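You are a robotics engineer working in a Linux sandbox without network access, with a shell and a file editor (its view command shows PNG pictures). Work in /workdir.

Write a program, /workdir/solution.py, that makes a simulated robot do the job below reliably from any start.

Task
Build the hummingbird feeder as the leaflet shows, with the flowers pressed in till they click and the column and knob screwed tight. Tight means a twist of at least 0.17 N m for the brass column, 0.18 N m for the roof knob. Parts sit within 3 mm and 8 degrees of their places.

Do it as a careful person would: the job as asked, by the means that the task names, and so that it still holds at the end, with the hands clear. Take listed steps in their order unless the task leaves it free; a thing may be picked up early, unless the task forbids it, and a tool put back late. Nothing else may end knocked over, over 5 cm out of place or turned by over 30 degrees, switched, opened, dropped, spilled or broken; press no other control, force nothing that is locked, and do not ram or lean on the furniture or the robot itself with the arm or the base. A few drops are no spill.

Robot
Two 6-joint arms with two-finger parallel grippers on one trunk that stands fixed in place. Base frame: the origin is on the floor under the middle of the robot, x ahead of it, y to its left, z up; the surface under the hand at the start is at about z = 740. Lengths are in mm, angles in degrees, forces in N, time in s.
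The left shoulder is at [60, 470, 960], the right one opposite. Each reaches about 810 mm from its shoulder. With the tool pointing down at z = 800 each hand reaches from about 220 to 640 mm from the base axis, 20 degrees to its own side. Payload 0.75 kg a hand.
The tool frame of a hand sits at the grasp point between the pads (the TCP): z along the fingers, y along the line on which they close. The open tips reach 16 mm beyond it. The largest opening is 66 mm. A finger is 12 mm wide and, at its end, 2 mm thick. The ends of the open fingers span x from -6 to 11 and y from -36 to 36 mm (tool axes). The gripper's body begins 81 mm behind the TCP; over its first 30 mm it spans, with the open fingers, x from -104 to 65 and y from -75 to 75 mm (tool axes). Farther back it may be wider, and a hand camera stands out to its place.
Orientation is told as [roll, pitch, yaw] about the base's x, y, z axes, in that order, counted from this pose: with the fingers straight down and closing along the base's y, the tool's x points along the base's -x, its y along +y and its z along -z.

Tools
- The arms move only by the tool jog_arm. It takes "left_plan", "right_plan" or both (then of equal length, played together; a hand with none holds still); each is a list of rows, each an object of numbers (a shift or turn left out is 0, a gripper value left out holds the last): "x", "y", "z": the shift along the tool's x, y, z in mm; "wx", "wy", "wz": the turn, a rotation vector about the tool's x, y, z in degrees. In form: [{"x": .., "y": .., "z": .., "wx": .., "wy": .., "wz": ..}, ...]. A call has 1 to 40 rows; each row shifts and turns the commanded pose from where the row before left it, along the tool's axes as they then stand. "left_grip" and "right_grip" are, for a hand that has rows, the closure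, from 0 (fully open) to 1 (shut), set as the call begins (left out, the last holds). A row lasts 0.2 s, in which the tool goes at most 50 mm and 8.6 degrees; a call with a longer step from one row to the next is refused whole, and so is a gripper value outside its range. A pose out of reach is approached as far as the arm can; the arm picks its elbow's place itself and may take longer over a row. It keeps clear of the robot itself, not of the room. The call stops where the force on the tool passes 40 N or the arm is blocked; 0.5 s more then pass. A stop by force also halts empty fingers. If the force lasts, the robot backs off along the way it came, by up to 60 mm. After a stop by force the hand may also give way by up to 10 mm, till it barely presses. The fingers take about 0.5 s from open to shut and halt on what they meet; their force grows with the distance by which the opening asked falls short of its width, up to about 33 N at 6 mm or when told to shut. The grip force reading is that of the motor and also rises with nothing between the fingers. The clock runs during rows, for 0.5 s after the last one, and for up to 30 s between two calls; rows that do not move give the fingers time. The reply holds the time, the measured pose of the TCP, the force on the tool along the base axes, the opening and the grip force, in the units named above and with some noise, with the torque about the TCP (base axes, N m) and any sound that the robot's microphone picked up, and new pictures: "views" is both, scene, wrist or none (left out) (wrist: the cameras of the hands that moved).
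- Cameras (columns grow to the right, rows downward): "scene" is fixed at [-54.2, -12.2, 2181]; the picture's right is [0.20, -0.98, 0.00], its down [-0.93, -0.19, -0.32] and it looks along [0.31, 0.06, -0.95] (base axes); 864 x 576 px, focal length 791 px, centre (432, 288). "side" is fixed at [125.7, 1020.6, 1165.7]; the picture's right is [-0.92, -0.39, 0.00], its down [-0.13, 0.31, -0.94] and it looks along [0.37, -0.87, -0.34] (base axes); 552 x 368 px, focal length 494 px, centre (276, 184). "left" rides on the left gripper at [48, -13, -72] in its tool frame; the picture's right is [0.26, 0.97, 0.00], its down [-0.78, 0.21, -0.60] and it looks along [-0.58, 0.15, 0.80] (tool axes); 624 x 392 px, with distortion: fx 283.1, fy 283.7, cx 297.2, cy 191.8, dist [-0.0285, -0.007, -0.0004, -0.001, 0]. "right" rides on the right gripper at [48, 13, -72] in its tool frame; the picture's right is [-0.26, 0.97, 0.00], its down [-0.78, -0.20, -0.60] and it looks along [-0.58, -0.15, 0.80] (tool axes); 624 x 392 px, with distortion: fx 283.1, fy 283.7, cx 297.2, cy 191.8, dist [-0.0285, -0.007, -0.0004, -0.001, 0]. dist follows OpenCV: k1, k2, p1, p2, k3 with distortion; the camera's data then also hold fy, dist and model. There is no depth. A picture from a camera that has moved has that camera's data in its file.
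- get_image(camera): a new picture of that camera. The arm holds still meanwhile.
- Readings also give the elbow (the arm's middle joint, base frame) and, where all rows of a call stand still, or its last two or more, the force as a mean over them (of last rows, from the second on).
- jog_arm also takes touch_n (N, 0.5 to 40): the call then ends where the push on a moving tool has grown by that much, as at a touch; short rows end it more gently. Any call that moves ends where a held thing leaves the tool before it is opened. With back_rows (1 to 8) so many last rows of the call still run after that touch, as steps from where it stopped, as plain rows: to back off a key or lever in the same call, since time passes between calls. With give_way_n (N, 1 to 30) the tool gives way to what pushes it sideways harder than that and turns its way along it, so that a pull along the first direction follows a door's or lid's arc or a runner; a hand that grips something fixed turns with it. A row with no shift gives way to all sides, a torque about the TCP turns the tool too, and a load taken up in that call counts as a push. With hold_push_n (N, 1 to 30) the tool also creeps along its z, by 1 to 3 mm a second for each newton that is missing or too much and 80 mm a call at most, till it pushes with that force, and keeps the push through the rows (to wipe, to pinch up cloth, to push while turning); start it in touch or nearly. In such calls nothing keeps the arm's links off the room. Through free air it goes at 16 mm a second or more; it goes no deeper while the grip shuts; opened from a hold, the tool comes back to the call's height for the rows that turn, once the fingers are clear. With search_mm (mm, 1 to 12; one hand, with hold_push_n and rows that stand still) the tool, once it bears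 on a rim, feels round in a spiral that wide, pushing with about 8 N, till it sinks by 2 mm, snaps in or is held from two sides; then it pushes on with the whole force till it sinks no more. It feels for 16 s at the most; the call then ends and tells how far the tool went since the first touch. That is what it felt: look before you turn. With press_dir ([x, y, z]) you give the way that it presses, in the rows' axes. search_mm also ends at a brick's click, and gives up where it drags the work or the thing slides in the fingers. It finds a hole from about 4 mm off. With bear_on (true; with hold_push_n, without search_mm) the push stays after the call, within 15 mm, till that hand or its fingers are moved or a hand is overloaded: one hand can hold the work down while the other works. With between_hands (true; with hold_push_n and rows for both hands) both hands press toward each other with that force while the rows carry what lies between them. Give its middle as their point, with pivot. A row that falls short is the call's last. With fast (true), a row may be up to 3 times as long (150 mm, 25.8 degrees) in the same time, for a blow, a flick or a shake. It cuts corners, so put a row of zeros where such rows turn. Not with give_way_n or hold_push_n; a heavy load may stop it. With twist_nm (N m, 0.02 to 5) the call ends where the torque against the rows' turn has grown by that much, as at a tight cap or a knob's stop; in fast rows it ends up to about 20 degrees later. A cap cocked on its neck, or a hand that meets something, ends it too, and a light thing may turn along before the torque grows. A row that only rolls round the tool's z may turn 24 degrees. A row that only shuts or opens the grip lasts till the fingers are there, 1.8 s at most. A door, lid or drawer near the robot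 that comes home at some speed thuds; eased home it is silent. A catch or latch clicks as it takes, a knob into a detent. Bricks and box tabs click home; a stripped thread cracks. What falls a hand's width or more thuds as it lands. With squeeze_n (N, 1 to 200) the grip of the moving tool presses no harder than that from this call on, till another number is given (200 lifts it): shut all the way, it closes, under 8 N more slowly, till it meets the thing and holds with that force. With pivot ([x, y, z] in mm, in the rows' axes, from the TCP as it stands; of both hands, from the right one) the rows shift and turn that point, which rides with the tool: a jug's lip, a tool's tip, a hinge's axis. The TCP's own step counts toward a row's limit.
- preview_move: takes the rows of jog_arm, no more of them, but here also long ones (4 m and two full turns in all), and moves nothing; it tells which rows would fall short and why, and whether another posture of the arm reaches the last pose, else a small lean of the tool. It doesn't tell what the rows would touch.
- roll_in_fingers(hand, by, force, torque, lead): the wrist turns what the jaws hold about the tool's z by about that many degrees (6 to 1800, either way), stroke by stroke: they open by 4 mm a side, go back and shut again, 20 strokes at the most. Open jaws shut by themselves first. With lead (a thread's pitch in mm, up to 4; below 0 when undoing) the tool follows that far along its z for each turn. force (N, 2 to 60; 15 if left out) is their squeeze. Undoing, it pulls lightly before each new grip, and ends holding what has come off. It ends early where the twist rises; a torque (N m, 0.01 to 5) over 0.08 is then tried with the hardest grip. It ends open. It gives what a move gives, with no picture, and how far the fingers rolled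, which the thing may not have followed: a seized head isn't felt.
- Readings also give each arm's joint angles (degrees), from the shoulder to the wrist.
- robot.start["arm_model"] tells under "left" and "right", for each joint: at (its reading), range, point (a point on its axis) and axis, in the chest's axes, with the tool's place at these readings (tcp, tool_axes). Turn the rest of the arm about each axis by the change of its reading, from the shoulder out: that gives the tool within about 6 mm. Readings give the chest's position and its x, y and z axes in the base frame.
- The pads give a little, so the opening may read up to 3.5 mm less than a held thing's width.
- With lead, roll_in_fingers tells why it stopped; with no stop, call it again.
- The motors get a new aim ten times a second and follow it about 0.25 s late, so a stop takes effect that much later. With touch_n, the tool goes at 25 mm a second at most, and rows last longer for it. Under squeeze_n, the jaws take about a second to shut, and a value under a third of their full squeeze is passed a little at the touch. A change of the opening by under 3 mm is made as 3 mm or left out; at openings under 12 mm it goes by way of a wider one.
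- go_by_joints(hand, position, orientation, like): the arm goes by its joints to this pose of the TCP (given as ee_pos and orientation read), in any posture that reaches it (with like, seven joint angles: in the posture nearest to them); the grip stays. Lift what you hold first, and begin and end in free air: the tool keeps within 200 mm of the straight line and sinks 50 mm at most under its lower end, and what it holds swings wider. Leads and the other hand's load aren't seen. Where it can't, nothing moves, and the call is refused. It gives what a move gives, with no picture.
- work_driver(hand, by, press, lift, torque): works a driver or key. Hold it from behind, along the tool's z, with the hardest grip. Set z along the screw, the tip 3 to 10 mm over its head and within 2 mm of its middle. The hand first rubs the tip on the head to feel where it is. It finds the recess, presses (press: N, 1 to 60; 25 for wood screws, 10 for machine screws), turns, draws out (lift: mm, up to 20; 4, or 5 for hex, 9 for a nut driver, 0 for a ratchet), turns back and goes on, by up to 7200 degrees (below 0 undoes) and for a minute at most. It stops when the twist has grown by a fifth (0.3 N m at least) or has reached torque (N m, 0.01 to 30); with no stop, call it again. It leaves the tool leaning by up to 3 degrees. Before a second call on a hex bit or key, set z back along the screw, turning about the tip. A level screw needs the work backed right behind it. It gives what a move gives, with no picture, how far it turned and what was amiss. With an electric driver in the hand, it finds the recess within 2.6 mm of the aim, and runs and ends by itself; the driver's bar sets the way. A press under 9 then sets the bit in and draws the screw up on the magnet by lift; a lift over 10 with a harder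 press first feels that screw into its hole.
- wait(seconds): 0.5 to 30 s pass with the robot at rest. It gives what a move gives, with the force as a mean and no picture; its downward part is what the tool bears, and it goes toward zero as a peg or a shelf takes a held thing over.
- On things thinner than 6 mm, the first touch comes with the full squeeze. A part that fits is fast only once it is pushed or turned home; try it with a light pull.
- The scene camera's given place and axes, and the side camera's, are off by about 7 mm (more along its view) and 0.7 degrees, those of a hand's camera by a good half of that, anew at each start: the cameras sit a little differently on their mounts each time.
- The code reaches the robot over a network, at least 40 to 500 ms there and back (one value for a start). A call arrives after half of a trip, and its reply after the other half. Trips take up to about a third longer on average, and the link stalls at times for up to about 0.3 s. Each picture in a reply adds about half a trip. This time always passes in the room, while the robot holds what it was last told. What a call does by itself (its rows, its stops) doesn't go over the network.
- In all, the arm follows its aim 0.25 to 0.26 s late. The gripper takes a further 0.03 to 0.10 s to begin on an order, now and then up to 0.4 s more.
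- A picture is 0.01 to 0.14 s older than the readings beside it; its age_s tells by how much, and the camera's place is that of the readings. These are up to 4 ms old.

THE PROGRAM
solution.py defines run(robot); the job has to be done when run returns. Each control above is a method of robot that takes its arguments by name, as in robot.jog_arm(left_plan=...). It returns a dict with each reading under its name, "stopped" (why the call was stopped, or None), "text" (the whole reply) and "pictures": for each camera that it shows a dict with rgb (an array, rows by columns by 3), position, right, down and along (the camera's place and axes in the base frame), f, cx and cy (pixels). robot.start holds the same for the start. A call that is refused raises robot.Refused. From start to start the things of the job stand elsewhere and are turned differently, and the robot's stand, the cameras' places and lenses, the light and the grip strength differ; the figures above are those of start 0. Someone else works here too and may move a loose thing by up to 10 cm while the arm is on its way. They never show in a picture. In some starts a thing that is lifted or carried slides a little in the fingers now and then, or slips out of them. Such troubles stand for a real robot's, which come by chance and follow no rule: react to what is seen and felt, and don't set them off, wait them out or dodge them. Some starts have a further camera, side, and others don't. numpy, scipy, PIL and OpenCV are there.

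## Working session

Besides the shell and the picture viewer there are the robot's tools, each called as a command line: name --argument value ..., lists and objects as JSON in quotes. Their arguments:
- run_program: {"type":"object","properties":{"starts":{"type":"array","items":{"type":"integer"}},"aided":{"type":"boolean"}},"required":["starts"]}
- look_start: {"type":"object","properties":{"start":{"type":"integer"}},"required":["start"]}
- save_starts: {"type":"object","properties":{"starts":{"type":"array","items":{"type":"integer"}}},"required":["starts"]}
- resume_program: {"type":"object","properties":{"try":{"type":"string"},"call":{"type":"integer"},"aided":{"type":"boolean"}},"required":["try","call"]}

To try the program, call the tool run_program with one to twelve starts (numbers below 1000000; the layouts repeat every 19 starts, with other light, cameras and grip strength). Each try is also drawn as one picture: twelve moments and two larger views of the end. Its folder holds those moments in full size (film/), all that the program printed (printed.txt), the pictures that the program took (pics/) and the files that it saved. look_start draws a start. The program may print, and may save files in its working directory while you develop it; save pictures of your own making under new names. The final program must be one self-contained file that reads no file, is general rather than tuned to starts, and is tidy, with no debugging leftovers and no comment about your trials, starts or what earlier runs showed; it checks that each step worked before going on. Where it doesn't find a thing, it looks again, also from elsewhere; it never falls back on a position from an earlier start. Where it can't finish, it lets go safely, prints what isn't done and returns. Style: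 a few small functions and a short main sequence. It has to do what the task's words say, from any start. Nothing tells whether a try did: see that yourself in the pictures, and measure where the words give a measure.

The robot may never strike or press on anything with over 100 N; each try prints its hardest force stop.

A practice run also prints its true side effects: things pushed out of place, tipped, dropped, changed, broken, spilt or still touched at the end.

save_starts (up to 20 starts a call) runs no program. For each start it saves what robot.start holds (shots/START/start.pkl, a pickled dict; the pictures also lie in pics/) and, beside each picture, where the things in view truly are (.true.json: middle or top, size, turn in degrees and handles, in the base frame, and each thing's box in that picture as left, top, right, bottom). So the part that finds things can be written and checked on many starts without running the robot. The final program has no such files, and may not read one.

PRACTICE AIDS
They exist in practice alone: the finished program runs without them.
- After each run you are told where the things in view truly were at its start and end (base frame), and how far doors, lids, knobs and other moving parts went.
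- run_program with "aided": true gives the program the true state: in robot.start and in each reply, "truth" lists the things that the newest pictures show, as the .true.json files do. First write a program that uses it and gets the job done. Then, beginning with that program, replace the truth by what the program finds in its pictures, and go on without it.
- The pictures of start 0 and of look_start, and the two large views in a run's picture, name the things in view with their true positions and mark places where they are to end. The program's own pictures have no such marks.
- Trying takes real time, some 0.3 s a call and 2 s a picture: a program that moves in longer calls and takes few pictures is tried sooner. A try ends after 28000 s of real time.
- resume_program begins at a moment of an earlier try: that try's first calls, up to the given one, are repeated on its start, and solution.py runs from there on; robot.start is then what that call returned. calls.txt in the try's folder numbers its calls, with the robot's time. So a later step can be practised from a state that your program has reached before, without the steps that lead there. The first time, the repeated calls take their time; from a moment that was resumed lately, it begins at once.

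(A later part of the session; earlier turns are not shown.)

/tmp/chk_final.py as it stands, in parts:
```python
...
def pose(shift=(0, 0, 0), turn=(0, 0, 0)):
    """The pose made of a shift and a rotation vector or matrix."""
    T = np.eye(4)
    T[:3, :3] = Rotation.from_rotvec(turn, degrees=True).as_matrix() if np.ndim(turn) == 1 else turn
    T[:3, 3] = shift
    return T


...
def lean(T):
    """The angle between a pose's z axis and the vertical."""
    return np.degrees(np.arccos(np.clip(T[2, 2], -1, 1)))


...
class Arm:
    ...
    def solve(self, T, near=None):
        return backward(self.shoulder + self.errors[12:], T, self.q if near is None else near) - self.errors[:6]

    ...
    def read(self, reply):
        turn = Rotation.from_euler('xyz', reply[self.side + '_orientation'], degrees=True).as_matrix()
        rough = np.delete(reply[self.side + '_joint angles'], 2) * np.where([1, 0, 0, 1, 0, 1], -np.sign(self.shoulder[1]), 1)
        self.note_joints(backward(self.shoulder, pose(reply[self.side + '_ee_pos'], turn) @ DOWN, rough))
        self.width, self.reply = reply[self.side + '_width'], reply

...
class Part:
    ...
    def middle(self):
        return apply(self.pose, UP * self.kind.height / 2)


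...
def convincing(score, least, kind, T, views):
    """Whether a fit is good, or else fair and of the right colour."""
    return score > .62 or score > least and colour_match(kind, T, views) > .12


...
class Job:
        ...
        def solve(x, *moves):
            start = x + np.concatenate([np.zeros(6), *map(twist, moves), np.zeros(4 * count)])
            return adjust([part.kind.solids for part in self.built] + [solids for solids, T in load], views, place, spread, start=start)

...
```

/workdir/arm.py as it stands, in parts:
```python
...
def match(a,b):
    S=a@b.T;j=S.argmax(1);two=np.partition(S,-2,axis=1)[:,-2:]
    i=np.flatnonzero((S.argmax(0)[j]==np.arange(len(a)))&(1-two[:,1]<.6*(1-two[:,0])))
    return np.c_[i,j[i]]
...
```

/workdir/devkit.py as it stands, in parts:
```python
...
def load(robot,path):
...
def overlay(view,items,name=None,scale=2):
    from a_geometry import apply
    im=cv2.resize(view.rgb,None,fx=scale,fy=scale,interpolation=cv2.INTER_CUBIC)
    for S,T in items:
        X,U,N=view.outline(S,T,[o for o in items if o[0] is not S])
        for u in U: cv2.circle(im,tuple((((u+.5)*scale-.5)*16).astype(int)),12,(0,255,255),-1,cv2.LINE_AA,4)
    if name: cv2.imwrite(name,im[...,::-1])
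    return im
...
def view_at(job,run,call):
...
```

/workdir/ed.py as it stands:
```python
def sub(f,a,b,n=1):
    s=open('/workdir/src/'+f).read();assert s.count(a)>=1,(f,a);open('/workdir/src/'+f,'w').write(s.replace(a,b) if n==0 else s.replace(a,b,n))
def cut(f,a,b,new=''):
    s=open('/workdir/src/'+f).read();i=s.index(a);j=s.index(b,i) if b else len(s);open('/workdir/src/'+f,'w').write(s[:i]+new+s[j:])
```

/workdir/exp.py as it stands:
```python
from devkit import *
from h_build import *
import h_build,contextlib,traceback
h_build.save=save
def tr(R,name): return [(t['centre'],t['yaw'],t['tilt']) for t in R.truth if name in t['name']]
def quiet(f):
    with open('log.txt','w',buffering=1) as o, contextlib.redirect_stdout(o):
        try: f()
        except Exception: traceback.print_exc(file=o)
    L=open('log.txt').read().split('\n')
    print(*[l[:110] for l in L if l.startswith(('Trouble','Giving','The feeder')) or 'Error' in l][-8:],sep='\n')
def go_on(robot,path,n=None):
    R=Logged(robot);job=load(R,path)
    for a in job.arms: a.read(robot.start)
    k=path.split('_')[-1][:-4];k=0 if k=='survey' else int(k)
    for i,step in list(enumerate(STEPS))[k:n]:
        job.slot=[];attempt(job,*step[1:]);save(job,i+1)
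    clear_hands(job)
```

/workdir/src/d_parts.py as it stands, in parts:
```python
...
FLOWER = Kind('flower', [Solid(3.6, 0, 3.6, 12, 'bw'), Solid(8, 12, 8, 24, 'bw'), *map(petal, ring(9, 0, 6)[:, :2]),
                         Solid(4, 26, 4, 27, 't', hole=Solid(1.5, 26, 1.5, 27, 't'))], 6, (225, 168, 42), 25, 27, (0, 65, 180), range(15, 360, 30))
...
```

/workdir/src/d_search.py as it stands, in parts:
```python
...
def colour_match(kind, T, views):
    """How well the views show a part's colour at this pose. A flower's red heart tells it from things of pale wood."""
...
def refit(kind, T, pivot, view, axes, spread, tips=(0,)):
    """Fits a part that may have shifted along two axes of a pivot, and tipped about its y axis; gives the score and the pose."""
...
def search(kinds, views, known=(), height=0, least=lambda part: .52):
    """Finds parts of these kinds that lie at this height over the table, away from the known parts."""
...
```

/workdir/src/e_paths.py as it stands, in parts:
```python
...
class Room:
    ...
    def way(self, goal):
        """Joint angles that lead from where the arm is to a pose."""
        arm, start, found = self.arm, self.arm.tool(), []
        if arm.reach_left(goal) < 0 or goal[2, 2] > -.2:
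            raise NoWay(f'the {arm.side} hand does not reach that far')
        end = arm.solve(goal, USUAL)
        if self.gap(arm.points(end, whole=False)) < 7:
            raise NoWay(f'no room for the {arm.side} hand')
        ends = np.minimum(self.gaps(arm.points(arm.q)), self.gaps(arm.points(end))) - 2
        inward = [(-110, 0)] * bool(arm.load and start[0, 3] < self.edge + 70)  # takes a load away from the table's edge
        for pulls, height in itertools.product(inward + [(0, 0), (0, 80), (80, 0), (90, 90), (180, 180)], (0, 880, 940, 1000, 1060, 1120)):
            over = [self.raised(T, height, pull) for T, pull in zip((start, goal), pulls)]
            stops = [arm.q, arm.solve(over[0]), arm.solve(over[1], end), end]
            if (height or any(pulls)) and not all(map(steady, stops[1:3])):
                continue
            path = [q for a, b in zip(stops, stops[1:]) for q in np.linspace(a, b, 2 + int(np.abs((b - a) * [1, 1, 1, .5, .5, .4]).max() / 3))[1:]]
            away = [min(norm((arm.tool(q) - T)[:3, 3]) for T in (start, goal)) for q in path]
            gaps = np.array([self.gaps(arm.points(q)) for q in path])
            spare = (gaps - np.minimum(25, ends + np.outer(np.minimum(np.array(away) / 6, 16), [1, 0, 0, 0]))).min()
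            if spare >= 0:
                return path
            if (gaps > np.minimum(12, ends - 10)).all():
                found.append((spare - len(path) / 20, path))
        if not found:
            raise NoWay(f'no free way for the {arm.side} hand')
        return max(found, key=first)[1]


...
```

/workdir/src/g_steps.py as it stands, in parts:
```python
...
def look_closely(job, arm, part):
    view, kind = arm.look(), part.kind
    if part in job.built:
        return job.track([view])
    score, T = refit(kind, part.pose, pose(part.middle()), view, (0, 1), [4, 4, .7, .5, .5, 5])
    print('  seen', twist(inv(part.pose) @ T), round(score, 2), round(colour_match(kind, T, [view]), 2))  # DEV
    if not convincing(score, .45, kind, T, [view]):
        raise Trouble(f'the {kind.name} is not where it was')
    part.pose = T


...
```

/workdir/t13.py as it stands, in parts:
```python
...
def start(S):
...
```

View /workdir/runs/053_start101/film.png

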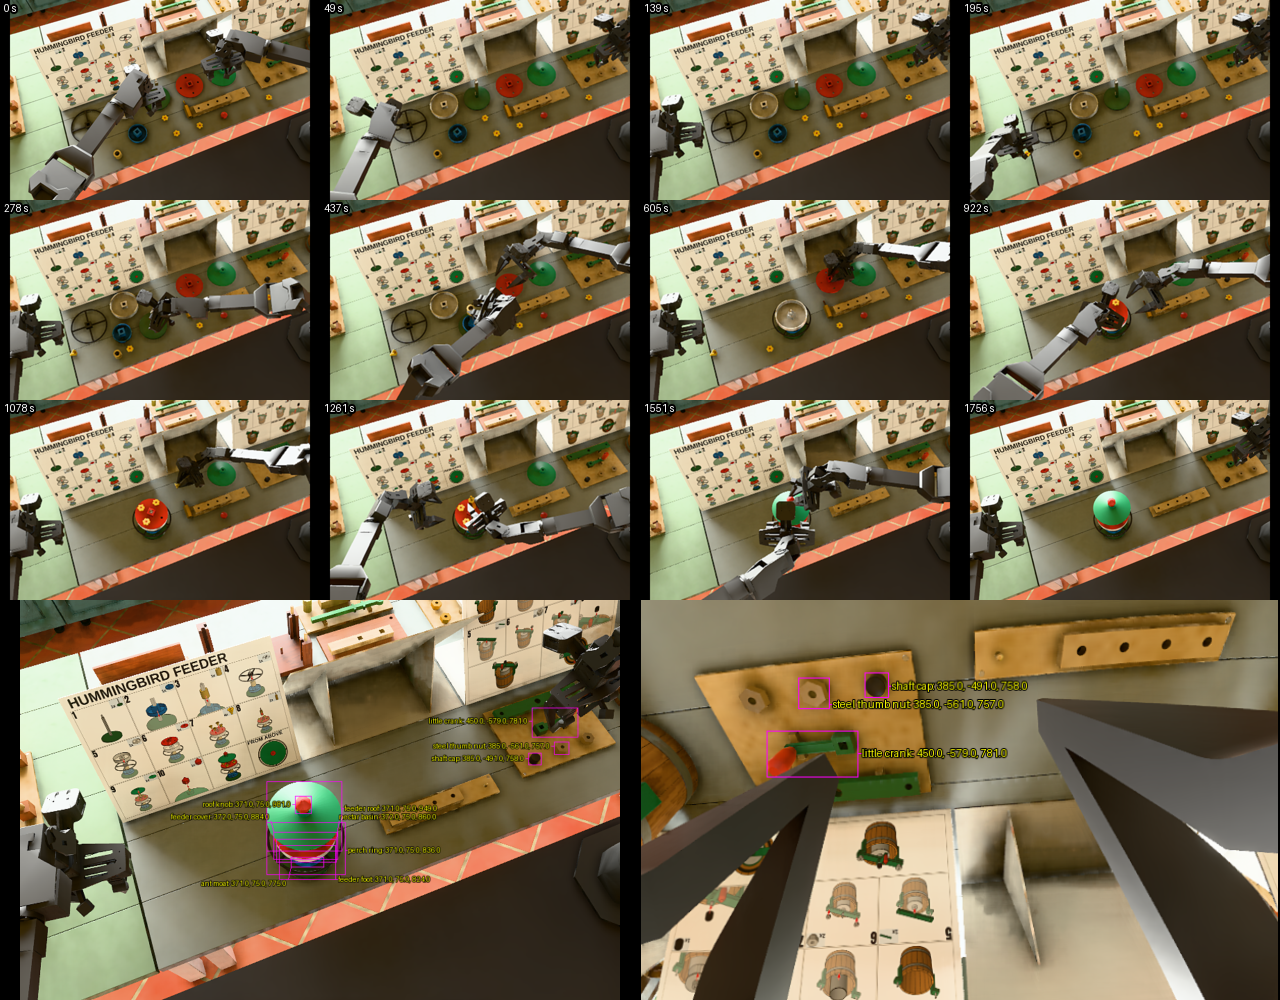

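```bash
cd /workdir; sed -n 90,130p devkit.py; cat > t72.py <<'E'
from exp import *
import devkit
job=devkit.load(None,'runs/053_start101/state_9.pkl')
v=devkit.view_at(job,'053_start101',514)
p=[p for p in job.loose if p.kind is FLOWER and p.pose[1,3]<-400][0]
print(p.pose[:3,3])
score, T = refit(FLOWER, p.pose, pose(p.middle()), v, (0, 1), [4, 4, .7, .5, .5, 5])
print(score,colour_match(FLOWER,T,[v]),T[:3,3])
f=search([FLOWER],[v],[],least=lambda p:.3)
print([(q.pose[:3,3].round(),round(lean(q.pose)),round(q.score,2)) for q in f],[(round(s,2),p.middle().round(),round(lean(p.pose))) for s,p in search.options])
a=devkit.overlay(v,[(FLOWER.solids,T)],scale=5)[250:800,1150:1750]
b=devkit.overlay(v,[(FLOWER.solids,q.pose) for q in f],scale=5)[250:800,1150:1750]
cv2.imwrite('v/m.png',np.hstack([a,b])[...,::-1])
E
python t72.py; sed -n 1,211p src/d_search.py
```

```text
    return q,w
def view_at(job,run,call):
    import json,b_vision as B,c_arm as C
    f=picfile(run,call);p=json.load(open(f[:-3]+'json'));p['rgb']=cv2.imread(f)[...,::-1].copy()
    q,w=reply_at(run,call)
    for a in job.arms: a.q=q.get(a.side,a.q);a.width=w.get(a.side,a.width)
    arm=job.arms[0 if 'left' in f.split('/')[-1] else 1]
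    v=B.View(arm,p)
    v.other_hand=(B.finger_lumps(arm.other.width)+[B.Lump(C.BODY)],arm.other.tool())
    return v
[ 297.53 -444.08  741.43]
0.4969256643756232 0.30381618079860667 [ 297.28 -449.06  741.39]
[(array([ 282., -478.,  743.]), 64, np.float64(0.57))] [(np.float64(0.57), array([ 289., -468.,  749.]), 64), (np.float64(0.26), array([ 358., -477.,  749.]), 64), (np.float64(0.2), array([ 383., -492.,  755.]), 63), (np.float64(0.27), array([ 253., -408.,  757.]), 66), (np.float64(0.18), array([ 247., -547.,  753.]), 2), (np.float64(0.21), array([ 269., -529.,  756.]), 60), (np.float64(0.18), array([ 450., -534.,  748.]), 65), (np.float64(0.2), array([ 395., -512.,  749.]), 65), (np.float64(0.21), array([ 433., -539.,  756.]), 65)]
from d_parts import *  # BUILD


# ---------------------------------------------------------------- finding things

CELL, STEP = 2.0, 3.0
XS, YS = np.arange(170, 720, CELL), np.arange(-700, 660, CELL)
RIM = 42  # cells that are left out at the grid's border


def likeness(rgb, colour):
    """How well colours agree with one, from 0 to 1, whatever the light."""
    rgb, colour = rgb + 8., colour + 8.
    total = rgb.sum(-1)
    off = ((rgb / total[..., None] - colour / colour.sum()) ** 2).sum(-1) / .06 ** 2 + (np.log(total / colour.sum()) / .5) ** 2
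    return 1 / (1 + off / 2)


def layer(views, height):
    """Lays the views on a level plane: gives their mean colour, the edges that they agree on, and their number.

    An edge is a complex number with twice the angle of its normal.
    """
    count = colour = slope = np.float32(0)
    for view in views:
        H = view.lens @ inv(view.camera)[:3] @ [[0, CELL, XS[0]], [CELL, 0, YS[0]], [0, 0, TABLE + height], [0, 0, 1]]
        tone, seen = (cv2.warpPerspective(image, H, (len(YS), len(XS)), flags=cv2.INTER_LINEAR | cv2.WARP_INVERSE_MAP)
                      for image in (view.tone, view.clear))
        seen[np.hypot(XS[:, None] - view.eye[0], YS - view.eye[1]) > 1.6 * (view.eye[2] - TABLE - height)] = 0
        change = cv2.merge([cv2.Sobel(tone, -1, 0, 1), cv2.Sobel(tone, -1, 1, 0)])
        strength = np.sqrt(cv2.blur(np.einsum('ijk,ijk->ij', change, change), (3, 3)) + 600)
        count, colour, slope = count + seen, colour + tone * seen[..., None] * np.sqrt(view.arm.balance), slope + change * (seen / strength)[..., None]
    share = 1 / np.maximum(count, 1).astype(np.float32)[..., None]
    return (colour * share) ** 2 / 255, (((slope[..., :3] + 1j * slope[..., 3:]) * share) ** 2).sum(2), count


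def gather(stack, points, weights):
    """The weighted mean of a stack of layers at some points, for every place of these points' origin on the grid."""
    total = 0
    for (x, y, z), weight in zip(points, weights):
        i, j, k = RIM + round(x / CELL), RIM + round(y / CELL), int(np.clip(round((z - TABLE) / STEP), 0, len(stack) - 1))
        total = total + weight * stack[k][i:i + len(XS) - 2 * RIM, j:j + len(YS) - 2 * RIM]
    return total.real / len(points)


def fitness(kind, T, edges, colours):
    """How well a part's outline from above and its colour fit the layers, with the part at every cell of the grid."""
    eye = apply(inv(T), 1e5 * UP)
    lines = np.concatenate([solid.edges(eye) for solid in kind.solids])
    level = (np.abs(lines[:, 3:] @ T[2, :3]) < .7) & (apply(T, lines[:, :3])[:, 2] < TABLE + 45)
    lines = lines[level & ~hidden(kind.solids, lines[:, :3], eye)]
    lines, core = lines[::1 + len(lines) // 70], kind.core[kind.core[:, 2] < 80][::1 + len(kind.core) // 20]
    along = (lines[:, 3:] @ T[:2, :3].T @ [1, -1j]).astype(np.complex64)
    around = ring(min(80, max(kind.radius, kind.height / 3) + 9), TABLE + 8, 12)
    return (gather(edges, apply(T, lines[:, :3]), -along ** 2)
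            + gather(colours, apply(T, core), [1.2] * len(core)) - gather(colours, around, [1] * 12))


def guesses(kind, layers, height, count, taken):
    """Likely places of a part that aren't taken, some for each way it can lie; for each place, the poses to try there."""
    edges, colours = [edges for colour, edges, n in layers], [likeness(colour, kind.colour).astype(np.float32) for colour, edges, n in layers]
    groups = [[lift(rise) @ kind.resting(tilt, yaw) for rise in ((0, 8) if kind.small else (0,))
               for yaw in np.arange(0, 360 if tilt % 180 else 360 / (kind.sides or 360), 15)] for tilt in kind.tilts]
    scores = [np.array([fitness(kind, T, edges, colours) for T in poses]) for poses in groups]
    cells = np.stack(np.meshgrid(XS[RIM:-RIM], YS[RIM:-RIM], height, indexing='ij'), -1)[:, :, 0]

    def tries(near):
        options = [(score[near].max(), pose(cells[near][score[near].argmax()]) @ T) for score, T in zip(np.concatenate(scores), sum(groups, []))]
        return [T for score, T in sorted(options, key=first, reverse=True)]

    def places(best):
        for _ in range(60):
            distance = norm(cells - cells.reshape(-1, 3)[best.argmax()], axis=2)
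            best[distance < kind.radius + 6] = -1
            yield tries(distance < 13)

    for score in scores:
        yield from itertools.islice((poses for poses in places(score.max(0)) if not clash(Part(kind, poses[0]), taken())), count)


def colours_at(points, views):
    return np.concatenate([(sample(view.rgb, view.project(points)[None])[0] * view.arm.balance)[view.sees(points)] for view in views] + [[UP]])


def colour_match(kind, T, views):
    """How well the views show a part's colour at this pose. A flower's red heart tells it from things of pale wood."""
    seen = colours_at(apply(T, kind.core), views)
    match = np.max([likeness(seen, kind.colour + sheen) for sheen in kind.sheens], 0).mean()
    if kind is FLOWER and lean(T) < 30:
        red, green, blue = colours_at(apply(T, ring(2.8, kind.height, 6)), views).T
        match *= np.interp(np.median((red - green) / (np.abs(red - blue) + 25)), (.3, .39), (.3, 1))
    return match


def convincing(score, least, kind, T, views):
    """Whether a fit is good, or else fair and of the right colour."""
    return score > .62 or score > least and colour_match(kind, T, views) > .12


def showing(views, kind, T):
    core = apply(T, kind.core)
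    return [view for view in views if view.sees(core).any() and norm(view.eye - T[:3, 3]) < 480 and hidden(view.screen, core, view.eye).mean() < .5]


def confirm(kind, T, views):
    """Fits a part to the views that show it; gives how well its edges and its colour agree, and its pose."""
    views, rock = showing(views, kind, T), 3 if kind.small or lean(T) > 2 else .5
    contrast, move = scan(kind.solids, T, views, shifts(8))
    score, T = fit(kind.solids, move @ T, pose(apply(move @ T, UP * kind.height / 2)), views, [3, 3, 2, rock, rock, 7])
    return score * np.sqrt(min(1, colour_match(kind, T, views) / .45) * min(1, contrast / (.2 if kind.small else .1))), T


def either_way(kind, T, views):
    """The same, but the lying column, whose body looks alike from both ends, is also tried end for end."""
    if kind is not COLUMN or lean(T) < 45:
        return confirm(kind, T, views)
    options = [confirm(kind, P, views) for P in (T, T @ lift(56) @ spin('x', 180))]
    studs = [fit(kind.solids[-1:], P, P, showing(views, kind, P), [.3] * 6)[0] for score, P in options]
    return max(zip(studs, options), key=lambda pair: pair[0] / 2 + pair[1][0])[1]


def refit(kind, T, pivot, view, axes, spread, tips=(0,)):
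    """Fits a part that may have shifted along two axes of a pivot, and tipped about its y axis; gives the score and the pose."""
    starts = []
    for yaw, tip in itertools.product((0, 15, -15, 30) if kind.sides > 4 else (0,), tips):
        guess, tipped = T @ spin('z', yaw), pivot @ spin('y', tip) @ inv(pivot)
        contrast, move = scan(kind.solids, tipped @ guess, [view], pivot @ shifts(7, axes) @ inv(pivot))
        starts.append((contrast - abs(tip) / 600, guess, twist(inv(pivot) @ move @ tipped @ pivot)))
    fits = []
    for _, guess, start in [(0, T, 0)] + sorted(starts, key=first)[-5:]:
        score, found = fit(kind.solids, guess, pivot, [view], spread, start=start)
        fits.append((score - .015 * norm(twist(inv(pivot) @ found @ inv(guess) @ pivot) / spread), score, found))
    return max(fits, key=first)[1:]


def clash(part, others):
    """Whether a part would lie in the same place as one of the others."""
    inner = [apply(thing.pose, np.r_[thing.kind.core, np.outer(np.linspace(.1, .9, 7), UP * thing.kind.height)]) for thing in (part, *others)]
    return any(cKDTree(points).query(inner[0])[0].min() < 8 or norm(part.middle() - other.middle()) < other.kind.radius
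               for other, points in zip(others, inner[1:]))


def identify(kind, poses, views):
    """The best fit from any of these poses, with its score."""
    views = showing(views, kind, poses[0])
    scans = sorted(((score, move @ T) for T in poses for score, move in [scan(kind.solids, T, views, shifts(10))]), key=first)
    best = max((confirm(kind, T, views) for score, T in scans[-4:]), key=first)
    for turn in [share / kind.sides for share in (120, 32) if kind.sides]:
        best = max([best] + [confirm(kind, best[1] @ spin('z', side * turn), views) for side in (-1, 1)], key=first)
    return either_way(kind, best[1], views) if kind is COLUMN else best


def propped(kind, T):
    """Poses of a large part that lies about at T, but on top of something."""
    tilted = [kind.resting(tilt, yaw) @ spin('z', -yaw) for tilt in (6, 12, 18, 24) for yaw in range(0, 360, 30)]
    level = [lift(rise) @ kind.resting(0, 0) for rise in (10, 19, 28)]
    return [pose([*T[:2, 3], 0]) @ P @ spin('z', bearing(T[:, 0]) + turn) for P in tilted + level for turn in (0, 30, 60)[:kind.sides or 1]]


def search(kinds, views, known=(), height=0, least=lambda part: .52):
    """Finds parts of these kinds that lie at this height over the table, away from the known parts."""
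    masked, found = [without(view, known) for view in views], list(known)
    layers = [layer(masked, height + rise) for rise in np.arange(0, 46, STEP)]
    search.options = []  # DEV
    for kind in dict.fromkeys(kinds):
        options, wanted = [], kinds.count(kind)
        for poses in guesses(kind, layers, height, 2 + wanted, lambda: found + [Part(kind, T) for score, T in options]):
            options.append(identify(kind, poses, views))
            if sum(score > .65 for score, T in options) >= wanted:
                break
        if options and not kind.small and max(map(first, options)) < .6:
            options += [identify(kind, propped(kind, T), views) for score, T in sorted(options, key=first)[-2:]]
        search.options += [(score, Part(kind, T)) for score, T in options]  # DEV
        for score, T in sorted(options, key=first, reverse=True):
            if wanted and score > least(Part(kind, T)) and not clash(Part(kind, T), found):
                found.append(Part(kind, T))
                found[-1].score = score  # DEV
                wanted -= 1
    return found[len(known):]


def without(view, parts):
    """The view with these parts covered up."""
    clear = view.clear.copy()
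    for part, solid in ((part, solid) for part in parts for solid in part.kind.solids):
        pixels = view.project(apply(part.pose, solid.skin))
        if np.abs(pixels).max() < 2000:
            cv2.fillConvexPoly(clear, cv2.convexHull(pixels.astype(np.int32)), 0)
    view = copy.copy(view)
    view.clear = cv2.erode(clear, np.ones((7, 7)))
    return view


def clutter(views, parts):
    """Points on whatever else stands on the table: edges that the views agree on, and patches of strong colour."""
    views, heights = [without(view, parts) for view in views], np.arange(-9, 100, STEP)
    strength = np.array([np.abs(cv2.blur(edges.real, (3, 3)) + 1j * cv2.blur(edges.imag, (3, 3))) * (count > 2.5) - 1 / np.maximum(count, 1)
                         for colour, edges, count in (layer(views, height) for height in heights)], np.float32)
    colour, edges, count = layer(views, 8)
    vivid = np.ptp(colour, axis=2) * (count > 1.5)
    vivid = cv2.morphologyEx(np.uint8(vivid > 42 + np.percentile(vivid[count > 3.5], 35)), cv2.MORPH_OPEN, np.ones((4, 4)))
    k, i, j = np.nonzero((strength > .25) & (strength >= maximum_filter(strength, (9, 1, 1))))
    points, strength, votes = np.c_[XS[i], YS[j], TABLE + heights[k]], strength[k, i, j], 0
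    kept = (heights[k] > 12) & (cv2.distanceTransform(1 - vivid, cv2.DIST_L2, 3)[i, j] * CELL < heights[k] - 12)
    for view in views:
        u, v = np.clip(view.project(points), 0, view.size - 1).astype(int).T
        best = np.zeros_like(view.clear)
        np.maximum.at(best, (v, u), strength)
        votes = votes + view.clear[v, u] * np.where(strength > .85 * cv2.dilate(best, np.ones((3, 3)))[v, u], 1, -1.5)
    points, (i, j) = points[kept & (votes >= 3)], np.nonzero(vivid[::2, ::2])
    return np.r_[points[cKDTree(points).query_ball_point(points, 7, return_length=True) >= 7], np.c_[XS[2 * i], YS[2 * j], 0 * i + TABLE + 7]]
```

View /workdir/v/m.png

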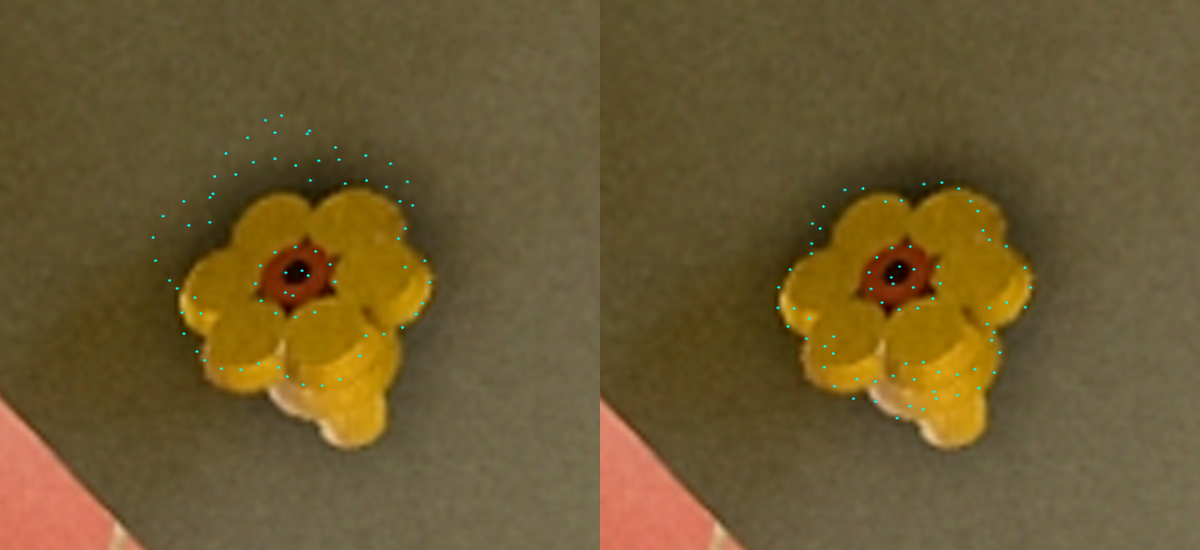

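```bash
cd /workdir; cat > t73.py <<'E'
import glob,re,collections,numpy as np
S=collections.defaultdict(list)
for f in sorted(glob.glob('runs/04[6-9]_*/log.txt')+glob.glob('runs/05*/log.txt')):
    L=open(f).read().split('\n');kind=None
    for i,l in enumerate(L):
        m=re.match(r'  plan (.*?) (left|right) tilt',l)
        if m: kind=m[1]
        m=re.match(r'  seen \[(.*)\] (\S+) (\S+)',l)
        if m:
            nxt=' '.join(L[i+1:i+4]);tr=re.search(r'Trouble: ([a-z ]*)',nxt)
            S[kind].append((float(m[2]),float(m[3]),f[5:-8],i,tr[1] if tr else '',np.array(m[1].split(),float)))
for k,v in S.items():
    sc=np.array([x[0] for x in v if not x[4]])
    print(k,len(v),np.percentile(sc,[0,1,5,25,50]).round(2))
    for x in sorted(v,key=lambda x:x[0]):
        if .4<x[0]<.62: print('    ',*x[:5],x[5].round())
E
python t73.py
```

```text
spacer 69 [0.71 0.72 0.74 0.78 0.8 ]
flower 329 [0.55 0.58 0.65 0.69 0.73]
     0.5 0.3 053_start101 155 the flower is not in the fingers [ -0.  -5.   0.   0.  -0. -16.]
     0.52 0.11 047_start44 135 the flower is not where it was  [-6.  3. -0. -0. -0. 16.]
     0.55 0.48 052_start78 241  [-5. -2.  2.  0.  0.  5.]
     0.57 0.79 047_start38 176  [ 0. -1.  1.  1. -0. -0.]
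     0.58 0.46 046_start24 92  [ -0.  -0.   1.  -2.   1. -14.]
     0.58 0.68 046_start45 23 something keeps the fingers from the flower  [ 0.  1. -0.  1. -0. -0.]
     0.58 0.7 046_start45 39  [ 0.  2. -0. -0.  0. 15.]
     0.61 0.67 052_start78 260  [-2.  1.  2. -0.  0. -3.]
     0.61 0.77 053_start99 104  [-0.  2. -1.  0.  1. -1.]
ant moat 72 [0.69 0.7  0.72 0.78 0.83]
perch ring 61 [0.5  0.5  0.53 0.64 0.7 ]
     0.5 0.68 052_start80 63  [-0.  0. -0. -1.  0.  1.]
     0.5 0.61 053_start83 49  [-1.  1. -1.  0. -0.  0.]
     0.52 0.63 046_start45 85  [ 0. -0.  0.  0. -0.  0.]
     0.53 0.48 046_start27 48  [ 0. -0. -1.  0.  0.  0.]
     0.53 0.59 050_start61 88  [-1.  0. -0.  0. -0. -0.]
     0.53 0.56 052_start76 62  [ 1. -0. -0. -0. -0.  0.]
     0.55 0.55 050_start64 51  [ 0.  1. -1. -1. -0.  0.]
     0.56 0.67 050_start62 51 the left hand was stopped [-1. -0.  0. -0.  0.  0.]
     0.57 0.55 046_start24 49  [-0.  1. -0. -0.  0.  0.]
     0.57 0.52 050_start55 49  [ 0. -1. -0. -1.  0. -0.]
     0.58 0.6 047_start42 51  [ 0.  0. -0.  0. -0.  1.]
     0.59 0.59 046_start41 36  [-1. -0.  0. -0. -1. -0.]
     0.59 0.67 053_start99 52  [0. 0. 0. 0. 0. 1.]
     0.61 0.44 053_start89 46  [ 0. -0. -1. -0.  0. -0.]
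     0.61 0.68 053_start96 57  [ 1.  1. -2. -0. -0.  0.]
basin 67 [0.75 0.76 0.79 0.82 0.86]
cover 66 [0.77 0.78 0.78 0.84 0.86]
column 111 [0.49 0.55 0.61 0.72 0.75]
     0.41 0.25 052_start80 310 the column is not where it was  [ 0. -1. -7. -2.  0. 30.]
     0.48 0.17 048_start48 188 the column is not in the fingers [ 0. -1.  0. -1.  0. -0.]
     0.49 0.16 048_start48 208 the column is not in the fingers [-0. -1. -0. -0.  0. -0.]
     0.49 0.15 048_start48 258 the column is not in the fingers [ 0. -1. -0. -1.  0. -0.]
     0.49 0.72 049_start54 143  [ 0. -7.  3. -0. -0. 15.]
     0.55 0.18 048_start48 177 the column is not in the fingers [ 0. -1.  0. -0. -0.  0.]
     0.56 0.17 048_start48 238 the column is not in the fingers [ 0. -1.  0. -1. -0.  0.]
     0.56 0.76 053_start99 168  [0. 1. 1. 2. 0. 0.]
     0.57 0.44 052_start75 253  [  0.   0.  -0.   0.  -0. -15.]
     0.58 0.21 048_start48 248 the column is not in the fingers [ 0. -1. -0. -1.  0.  0.]
     0.59 0.81 046_start27 147  [-1. -0.  0.  1.  1.  1.]
     0.61 0.19 048_start48 198 the column is not in the fingers [ 0. -1. -0. -1.  0.  0.]
     0.61 0.64 052_start75 257  [ 0. -1.  0. -0. -0.  0.]
     0.61 0.84 052_start76 260  [ 0.  1.  0. -0.  1.  0.]
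roof 57 [0.67 0.68 0.72 0.75 0.78]
knob 61 [0.57 0.57 0.59 0.66 0.73]
     0.57 0.75 048_start49 197  [-1.  0.  1.  0. -0. -2.]
     0.57 0.81 050_start63 261  [ 1.  0.  1. -0. -0. -3.]
     0.58 0.77 046_start27 197  [ 2. -2.  0.  0.  0. -2.]
     0.59 0.79 047_start25 271  [ 0. -0.  1.  0.  0.  1.]
     0.59 0.78 048_start53 258  [-0.  1.  1. -0. -0. -0.]
     0.61 0.63 046_start29 201  [-0.  3. -1. -0.  0.  1.]
     0.61 0.63 046_start30 184  [0. 0. 1. 0. 0. 0.]
     0.61 0.64 046_start45 236  [-0.  1.  1.  0.  0.  1.]
     0.61 0.76 048_start47 198  [ 1. -0.  1.  0. -0. -3.]
```

```bash
cd /workdir; grep -n "LOWEST\|HIGHEST" src/*.py; sed -n 165,205p src/a_geometry.py; python - <<'E'
import pickle
s=pickle.load(open('shots/0/start.pkl','rb'))
for j in s['arm_model']['right']['joints'] if 'joints' in s['arm_model']['right'] else s['arm_model']['right']: print(j)
E
grep -h "at its end" runs/05*/log.txt runs/049*/log.txt runs/048*/log.txt| sed 's/.*joint \([0-9]\) at its end.*/\1/' | sort | uniq -c; grep -l "at its end" runs/05*/log.txt runs/049*/log.txt runs/048*/log.txt; sed -n 143,160p runs/053_start94/log.txt | cut -c1-200
```

```text
src/b_vision.py:263:LOWEST, HIGHEST = np.array([-170, -100, 5, -170, -100, -170]), np.array([170, 67, 173, 170, 121, 170])
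src/e_paths.py:33:    if (q < LOWEST).any() or (q > HIGHEST).any() or not steady(q):
    def __init__(self, solid, T):
        self.solid, self.pose, self.back = solid, T, inv(T)
        self.hole = solid.hole and Placed(solid.hole, T)
        self.skin, self.core = apply(T, solid.skin), apply(T, solid.core)

    def edges(self, eye):
        edges = self.solid.edges(apply(self.back, eye))
        return np.c_[apply(self.pose, edges[:, :3]), edges[:, 3:] @ self.back[:3, :3]]

    def span(self, points, rays, grow):
        return self.solid.span(apply(self.back, points), rays @ self.pose[:3, :3], grow)


def hidden(solids, points, eye, grow=-.2):
    """Which points the solids hide from the eye."""
    far = norm(eye - points, axis=1)
    rays = (eye - points) / far[:, None]
    out = np.zeros(len(points), bool)
    for solid in solids:
        enter, leave = solid.span(points, rays, grow)
        enter, leave = np.maximum(enter, .3), np.minimum(leave, far)
        hit = enter < leave
        if solid.hole:
            first, last = solid.hole.span(points, rays, .3 - min(grow, 0))
            hit &= (enter < first) | (leave > last)
        out |= hit
    return out


FINGER = [[(8, 0, 16), (8, 2, 16), (-1, 0, 16), (-1, 2, 16), (19.5, 5.5, -40), (19.5, 26.5, -40), (-29, 7.6, -62), (-29, 30, -62)],
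          [(x, y, z) for x, z in ((20, -40), (27, -44), (31, -51), (31, -58), (22, -80), (-20, -80), (-20, -60)) for y in (6.5, 36)]]
FINGER_COLOUR = (89, 83, 74)
FINGER_EDGES = [((8.46, 2.74, 14), (16.35, 19.67, -25), 14), ((7.5, 0, 15.8), (0, -.1, 15.4), 4), ((-2.54, .17, 12), (-23.08, 5.91, -45), 14)]


def both_fingers(points, width):
    return [(np.array(points) + [0, width / 2, 0]) * [1, side, 1] for side in (-1, 1)]


def finger_lumps(width):
    return [Lump(corners) for piece in FINGER for corners in both_fingers(piece, width)]
at
range
point
axis
slides
tcp
tool_axes
      4 2
      8 5
runs/050_start65/log.txt
runs/050_start66/log.txt
runs/052_start82/log.txt
runs/053_start94/log.txt
runs/048_start46/log.txt
  plan flower right tilt -40 final [323. 124. 875.] cost 19 here 0
  rebase right [ 1.5  0.9  0.3 -1.4 -1.7  2.3]
  seen [ 0.15  0.61  0.32  0.08  0.1  -0.39] 0.8 0.75
  touched 27.3 3.4
  gripped 26.4 [ 1.17  0.68 -0.74] 31.8
  hold [-0.35 -0.14 -0.82 -0.04  0.05 -0.14] 0.76 26.4
  track [0.7 0.7 0.7] [-0.13  0.54  0.63 -0.06 -0.02 -0.03] other [ 0.71 -1.07 -1.01] [ 0.88 -1.    0.15] hold [ 0.13  0.07 -0.2  -0.24 -0.33 -0.22] top [-0.1 -0.3  0.1 -0. ] [0.5  0.68 0.09 0.69 0.34
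   peck [-0.1  0.6  2.3] [ 0.4  1.2 -2.2] [-0.5  0.8 -8.6] [-1.4, -2.4, 0.7]
   press [ 0.06 -0.94 -1.92] [-1.7, -4.9, 3.6]
   press [ 0.07 -1.17 -2.32] [-1.8, -3.7, 6.5]
   press [ 0.09 -0.72 -2.53] [-1.6, -6.4, 10.9]
   press [ 0.09 -0.47 -2.82] [-0.8, 1.5, 14.1]
   press [ 0.18 -0.36 -3.02] [0.2, -0.6, 15.5]
   press [ 0.29 -0.26 -3.71] [3.0, 10.4, 16.5]
   eased [ 0.23 -0.51 -3.35] [-2.3, -6.3, 1.6]
== checkpoint 9 call 495 t 1033
  plan flower right tilt -25 final [326.  63. 876.] cost 11 here 0
  rebase right [ 0.  -2.1  1.1 -0.1 -0.8  0.5]
```

```bash
cd /workdir; for r in 050_start65 050_start66 052_start82 048_start46; do echo == $r; grep -B3 -A3 "at its end" runs/$r/log.txt | cut -c1-230 | head -24; done; python - <<'E'
import pickle
s=pickle.load(open('shots/0/start.pkl','rb'))
print(s['arm_model']['right']['range'])
E
```

```text
== 050_start65
  top 0.78 0.41 0.3
== checkpoint 13 call 699 t 1272
  plan knob right tilt -45 final [386.  60. 982.] cost 45 here 30
  jog: right right hand out of reach, approached as far as the arm can: row 19 (row 19: joint 5 at its end (1 is at the shoulder); short by 6.0 mm and 2.0 degrees)
  travel miss [-35.  39. 226.   3. -10.   5.]
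  seen [ 0.69 -0.65  0.65  0.25  0.22  0.3 ] 0.74 0.77
  touched 28.0 6.4
== 050_start66
   eased [ -0.98   4.53 -11.84] [-1.6, 2.8, 9.5]
Trouble: the flower does not click
TROUBLE at call 738 
  jog: left left hand out of reach, approached as far as the arm can: row 1 (row 1: joint 5 at its end (1 is at the shoulder); short by 3.0 mm and 0.0 degrees)
  rebase left [ 0.  -0.   2.3  0.1 -1.   0.4]
  found feeder [411.1  101.44 739.88] 1.0 0.54
  track [0.61 0.61] [ 1.06 -0.16  0.29  0.03  0.26  0.28] other [-0.18 -0.76  0.49] [-0.26  1.94 -1.06] [-0.55  0.63 -0.9 ] hold  top [ 0.2 -0.1 -0.4  0.2] [0.63 0.75 0.   0.71 0.65 0.38]
== 052_start82
  seen [-0.27 -0.2  -0.    0.06  0.08  0.14] 0.78 0.41
  touched 11.6 3.4
  gripped 6.6 [-0.2  -0.74 -0.08] 33.1
  jog: right right hand out of reach, approached as far as the arm can: row 10 (row 10: joint 2 at its end (1 is at the shoulder); short by 3.0 mm and 0.0 degrees)
  jog: right right hand out of reach, approached as far as the arm can: row 1 (row 1: joint 2 at its end (1 is at the shoulder); short by 9.0 mm and 1.0 degrees)
  jog: right right hand out of reach, approached as far as the arm can: row 1 (row 1: joint 2 at its end (1 is at the shoulder); short by 7.0 mm and 1.0 degrees)
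  jog: right right hand out of reach, approached as far as the arm can: row 1 (row 1: joint 2 at its end (1 is at the shoulder); short by 5.0 mm and 1.0 degrees)
  plan column right tilt 90 RELAY [ 459. -202.  751.] cost 178 here 118
  rebase right [-0.5  0.3 -4.6 -0.7  2.6  0.5]
  seen [ 0.08 -1.55  0.32 -0.01  0.04  0.24] 0.79 0.81
== 048_start46
  track [0.65 0.68] [ 0.4   0.35 -0.06 -0.16 -0.18  0.15] other [-0.3  -3.16 -1.1 ] hold  top [-0.   0.  -0.   2.3] [0.68]
== checkpoint 1 call 97 t 241
  plan ant moat left tilt 40 final [391.  68. 766.] cost 42 here 18
  jog: left left hand out of reach, approached as far as the arm can: row 20 (row 20: joint 5 at its end (1 is at the shoulder); short by 4.0 mm and 2.0 degrees)
  travel miss [-37.  -1. 296.  -2.  -5.  12.]
  travel miss [-21.  20.   3.   2.   3.  -3.]
  rebase left [-0.   1.8 -5.  -1.6 -0.6 -1.7]
[[-175.0, 175.0], [-104.0, 70.0], [0.0, 0.0], [2.0, 178.0], [-175.0, 175.0], [-105.0, 126.0], [-175.0, 175.0]]
```

```bash
cd /workdir; python - <<'E'
from ed import *
sub('e_paths.py',"stops = [arm.q, arm.solve(over[0]), arm.solve(over[1], end), end]","stops = [arm.q, *np.clip([arm.solve(over[0]), arm.solve(over[1], end)], LOWEST, HIGHEST), end]")
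sub('g_steps.py',"if not convincing(score, .45, kind, T, [view]):","if not convincing(score, .54 if kind is FLOWER else .45, kind, T, [view]):")
E
grep -n "np.clip(\[arm.solve" src/e_paths.py; cat dev2.py; grep -h "travel miss" runs/05[0-3]*/log.txt | wc -l; grep -h "^Trouble" runs/05[0-3]*/log.txt runs/051*/printed.txt | cut -c1-70 | sed 's/row [0-9]*//' | sort | uniq -c | sort -rn
```

```text
89:            stops = [arm.q, *np.clip([arm.solve(over[0]), arm.solve(over[1], end)], LOWEST, HIGHEST), end]
import sys
sys.path.insert(0,'/workdir')
from exp import *
def shove(job):
    """dev: emulate the mover by sliding the feeder off its site"""
    if getattr(job,'shoved',None)==len(job.built): return
    job.shoved=len(job.built);here=job.foot.pose[:2,3]
    best=None
    for d in ring(50,0,24)[:,:2]:
        s=here+d;sp=min([leeway(job,p.kind,p.middle()[:2],s[None])[0] for p in job.loose]+[0]);cl=cKDTree(job.clutter[:,:2]).query(s)[0]
        near=min(norm(s-a.shoulder[:2]) for a in job.arms)
        c=min(near,550)+min(0,sp+35)*3+min(0,cl-70)*5-abs(d[0])*.3+min(0,s[0]-job.edge-55)*5+min(0,job.wall-75-s[0])*5
        if best is None or c>best[0]: best=c,s
    job.site=best[1];print('SHOVE',here,'->',job.site,[(t['centre'],t['yaw'],t['tilt']) for t in job.robot.truth if 'foot' in t['name']])
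    slide(job)
    print('SHOVED',job.foot.pose[:3,3],bearing(job.foot.pose[:,0]).round(),job.badly_placed(),[(t['centre'],t['yaw'],t['tilt']) for t in job.robot.truth if 'foot' in t['name']])
def run(robot):
    k=int(abs(robot.start['pictures']['left']['rgb'].sum()))%3
    for at in ((13,4),(13,6),(14,3))[k]: h_build.STEPS.insert(at,('shove',shove))
    quiet(lambda: h_build.run(Logged(robot)))
4
     16 Trouble: dev drop
     15 Trouble: the left hand was stopped: stopped in  (left hand): the 
     12 Trouble: the column is nowhere to be seen
     11 Trouble: the column is not where it was
      6 Trouble: the feeder is not where it was
      5 Trouble: the right hand was stopped: stopped in  (right hand): th
      5 Trouble: the flower does not click
      3 Trouble: the flower is nowhere to be seen
      2 Trouble: the right hand did not get there
      2 Trouble: the flower is not where it was
      2 Trouble: the flower is not in the fingers
      1 Trouble: the spacer is not where it was
      1 Trouble: the roof does not sit at its place
      1 Trouble: the basin is not in the fingers
      1 Trouble: the ant moat is not where it was
      1 Trouble: something keeps the fingers from the column
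      1 Trouble: no room for the right hand
      1 Trouble: no room for the left hand
```

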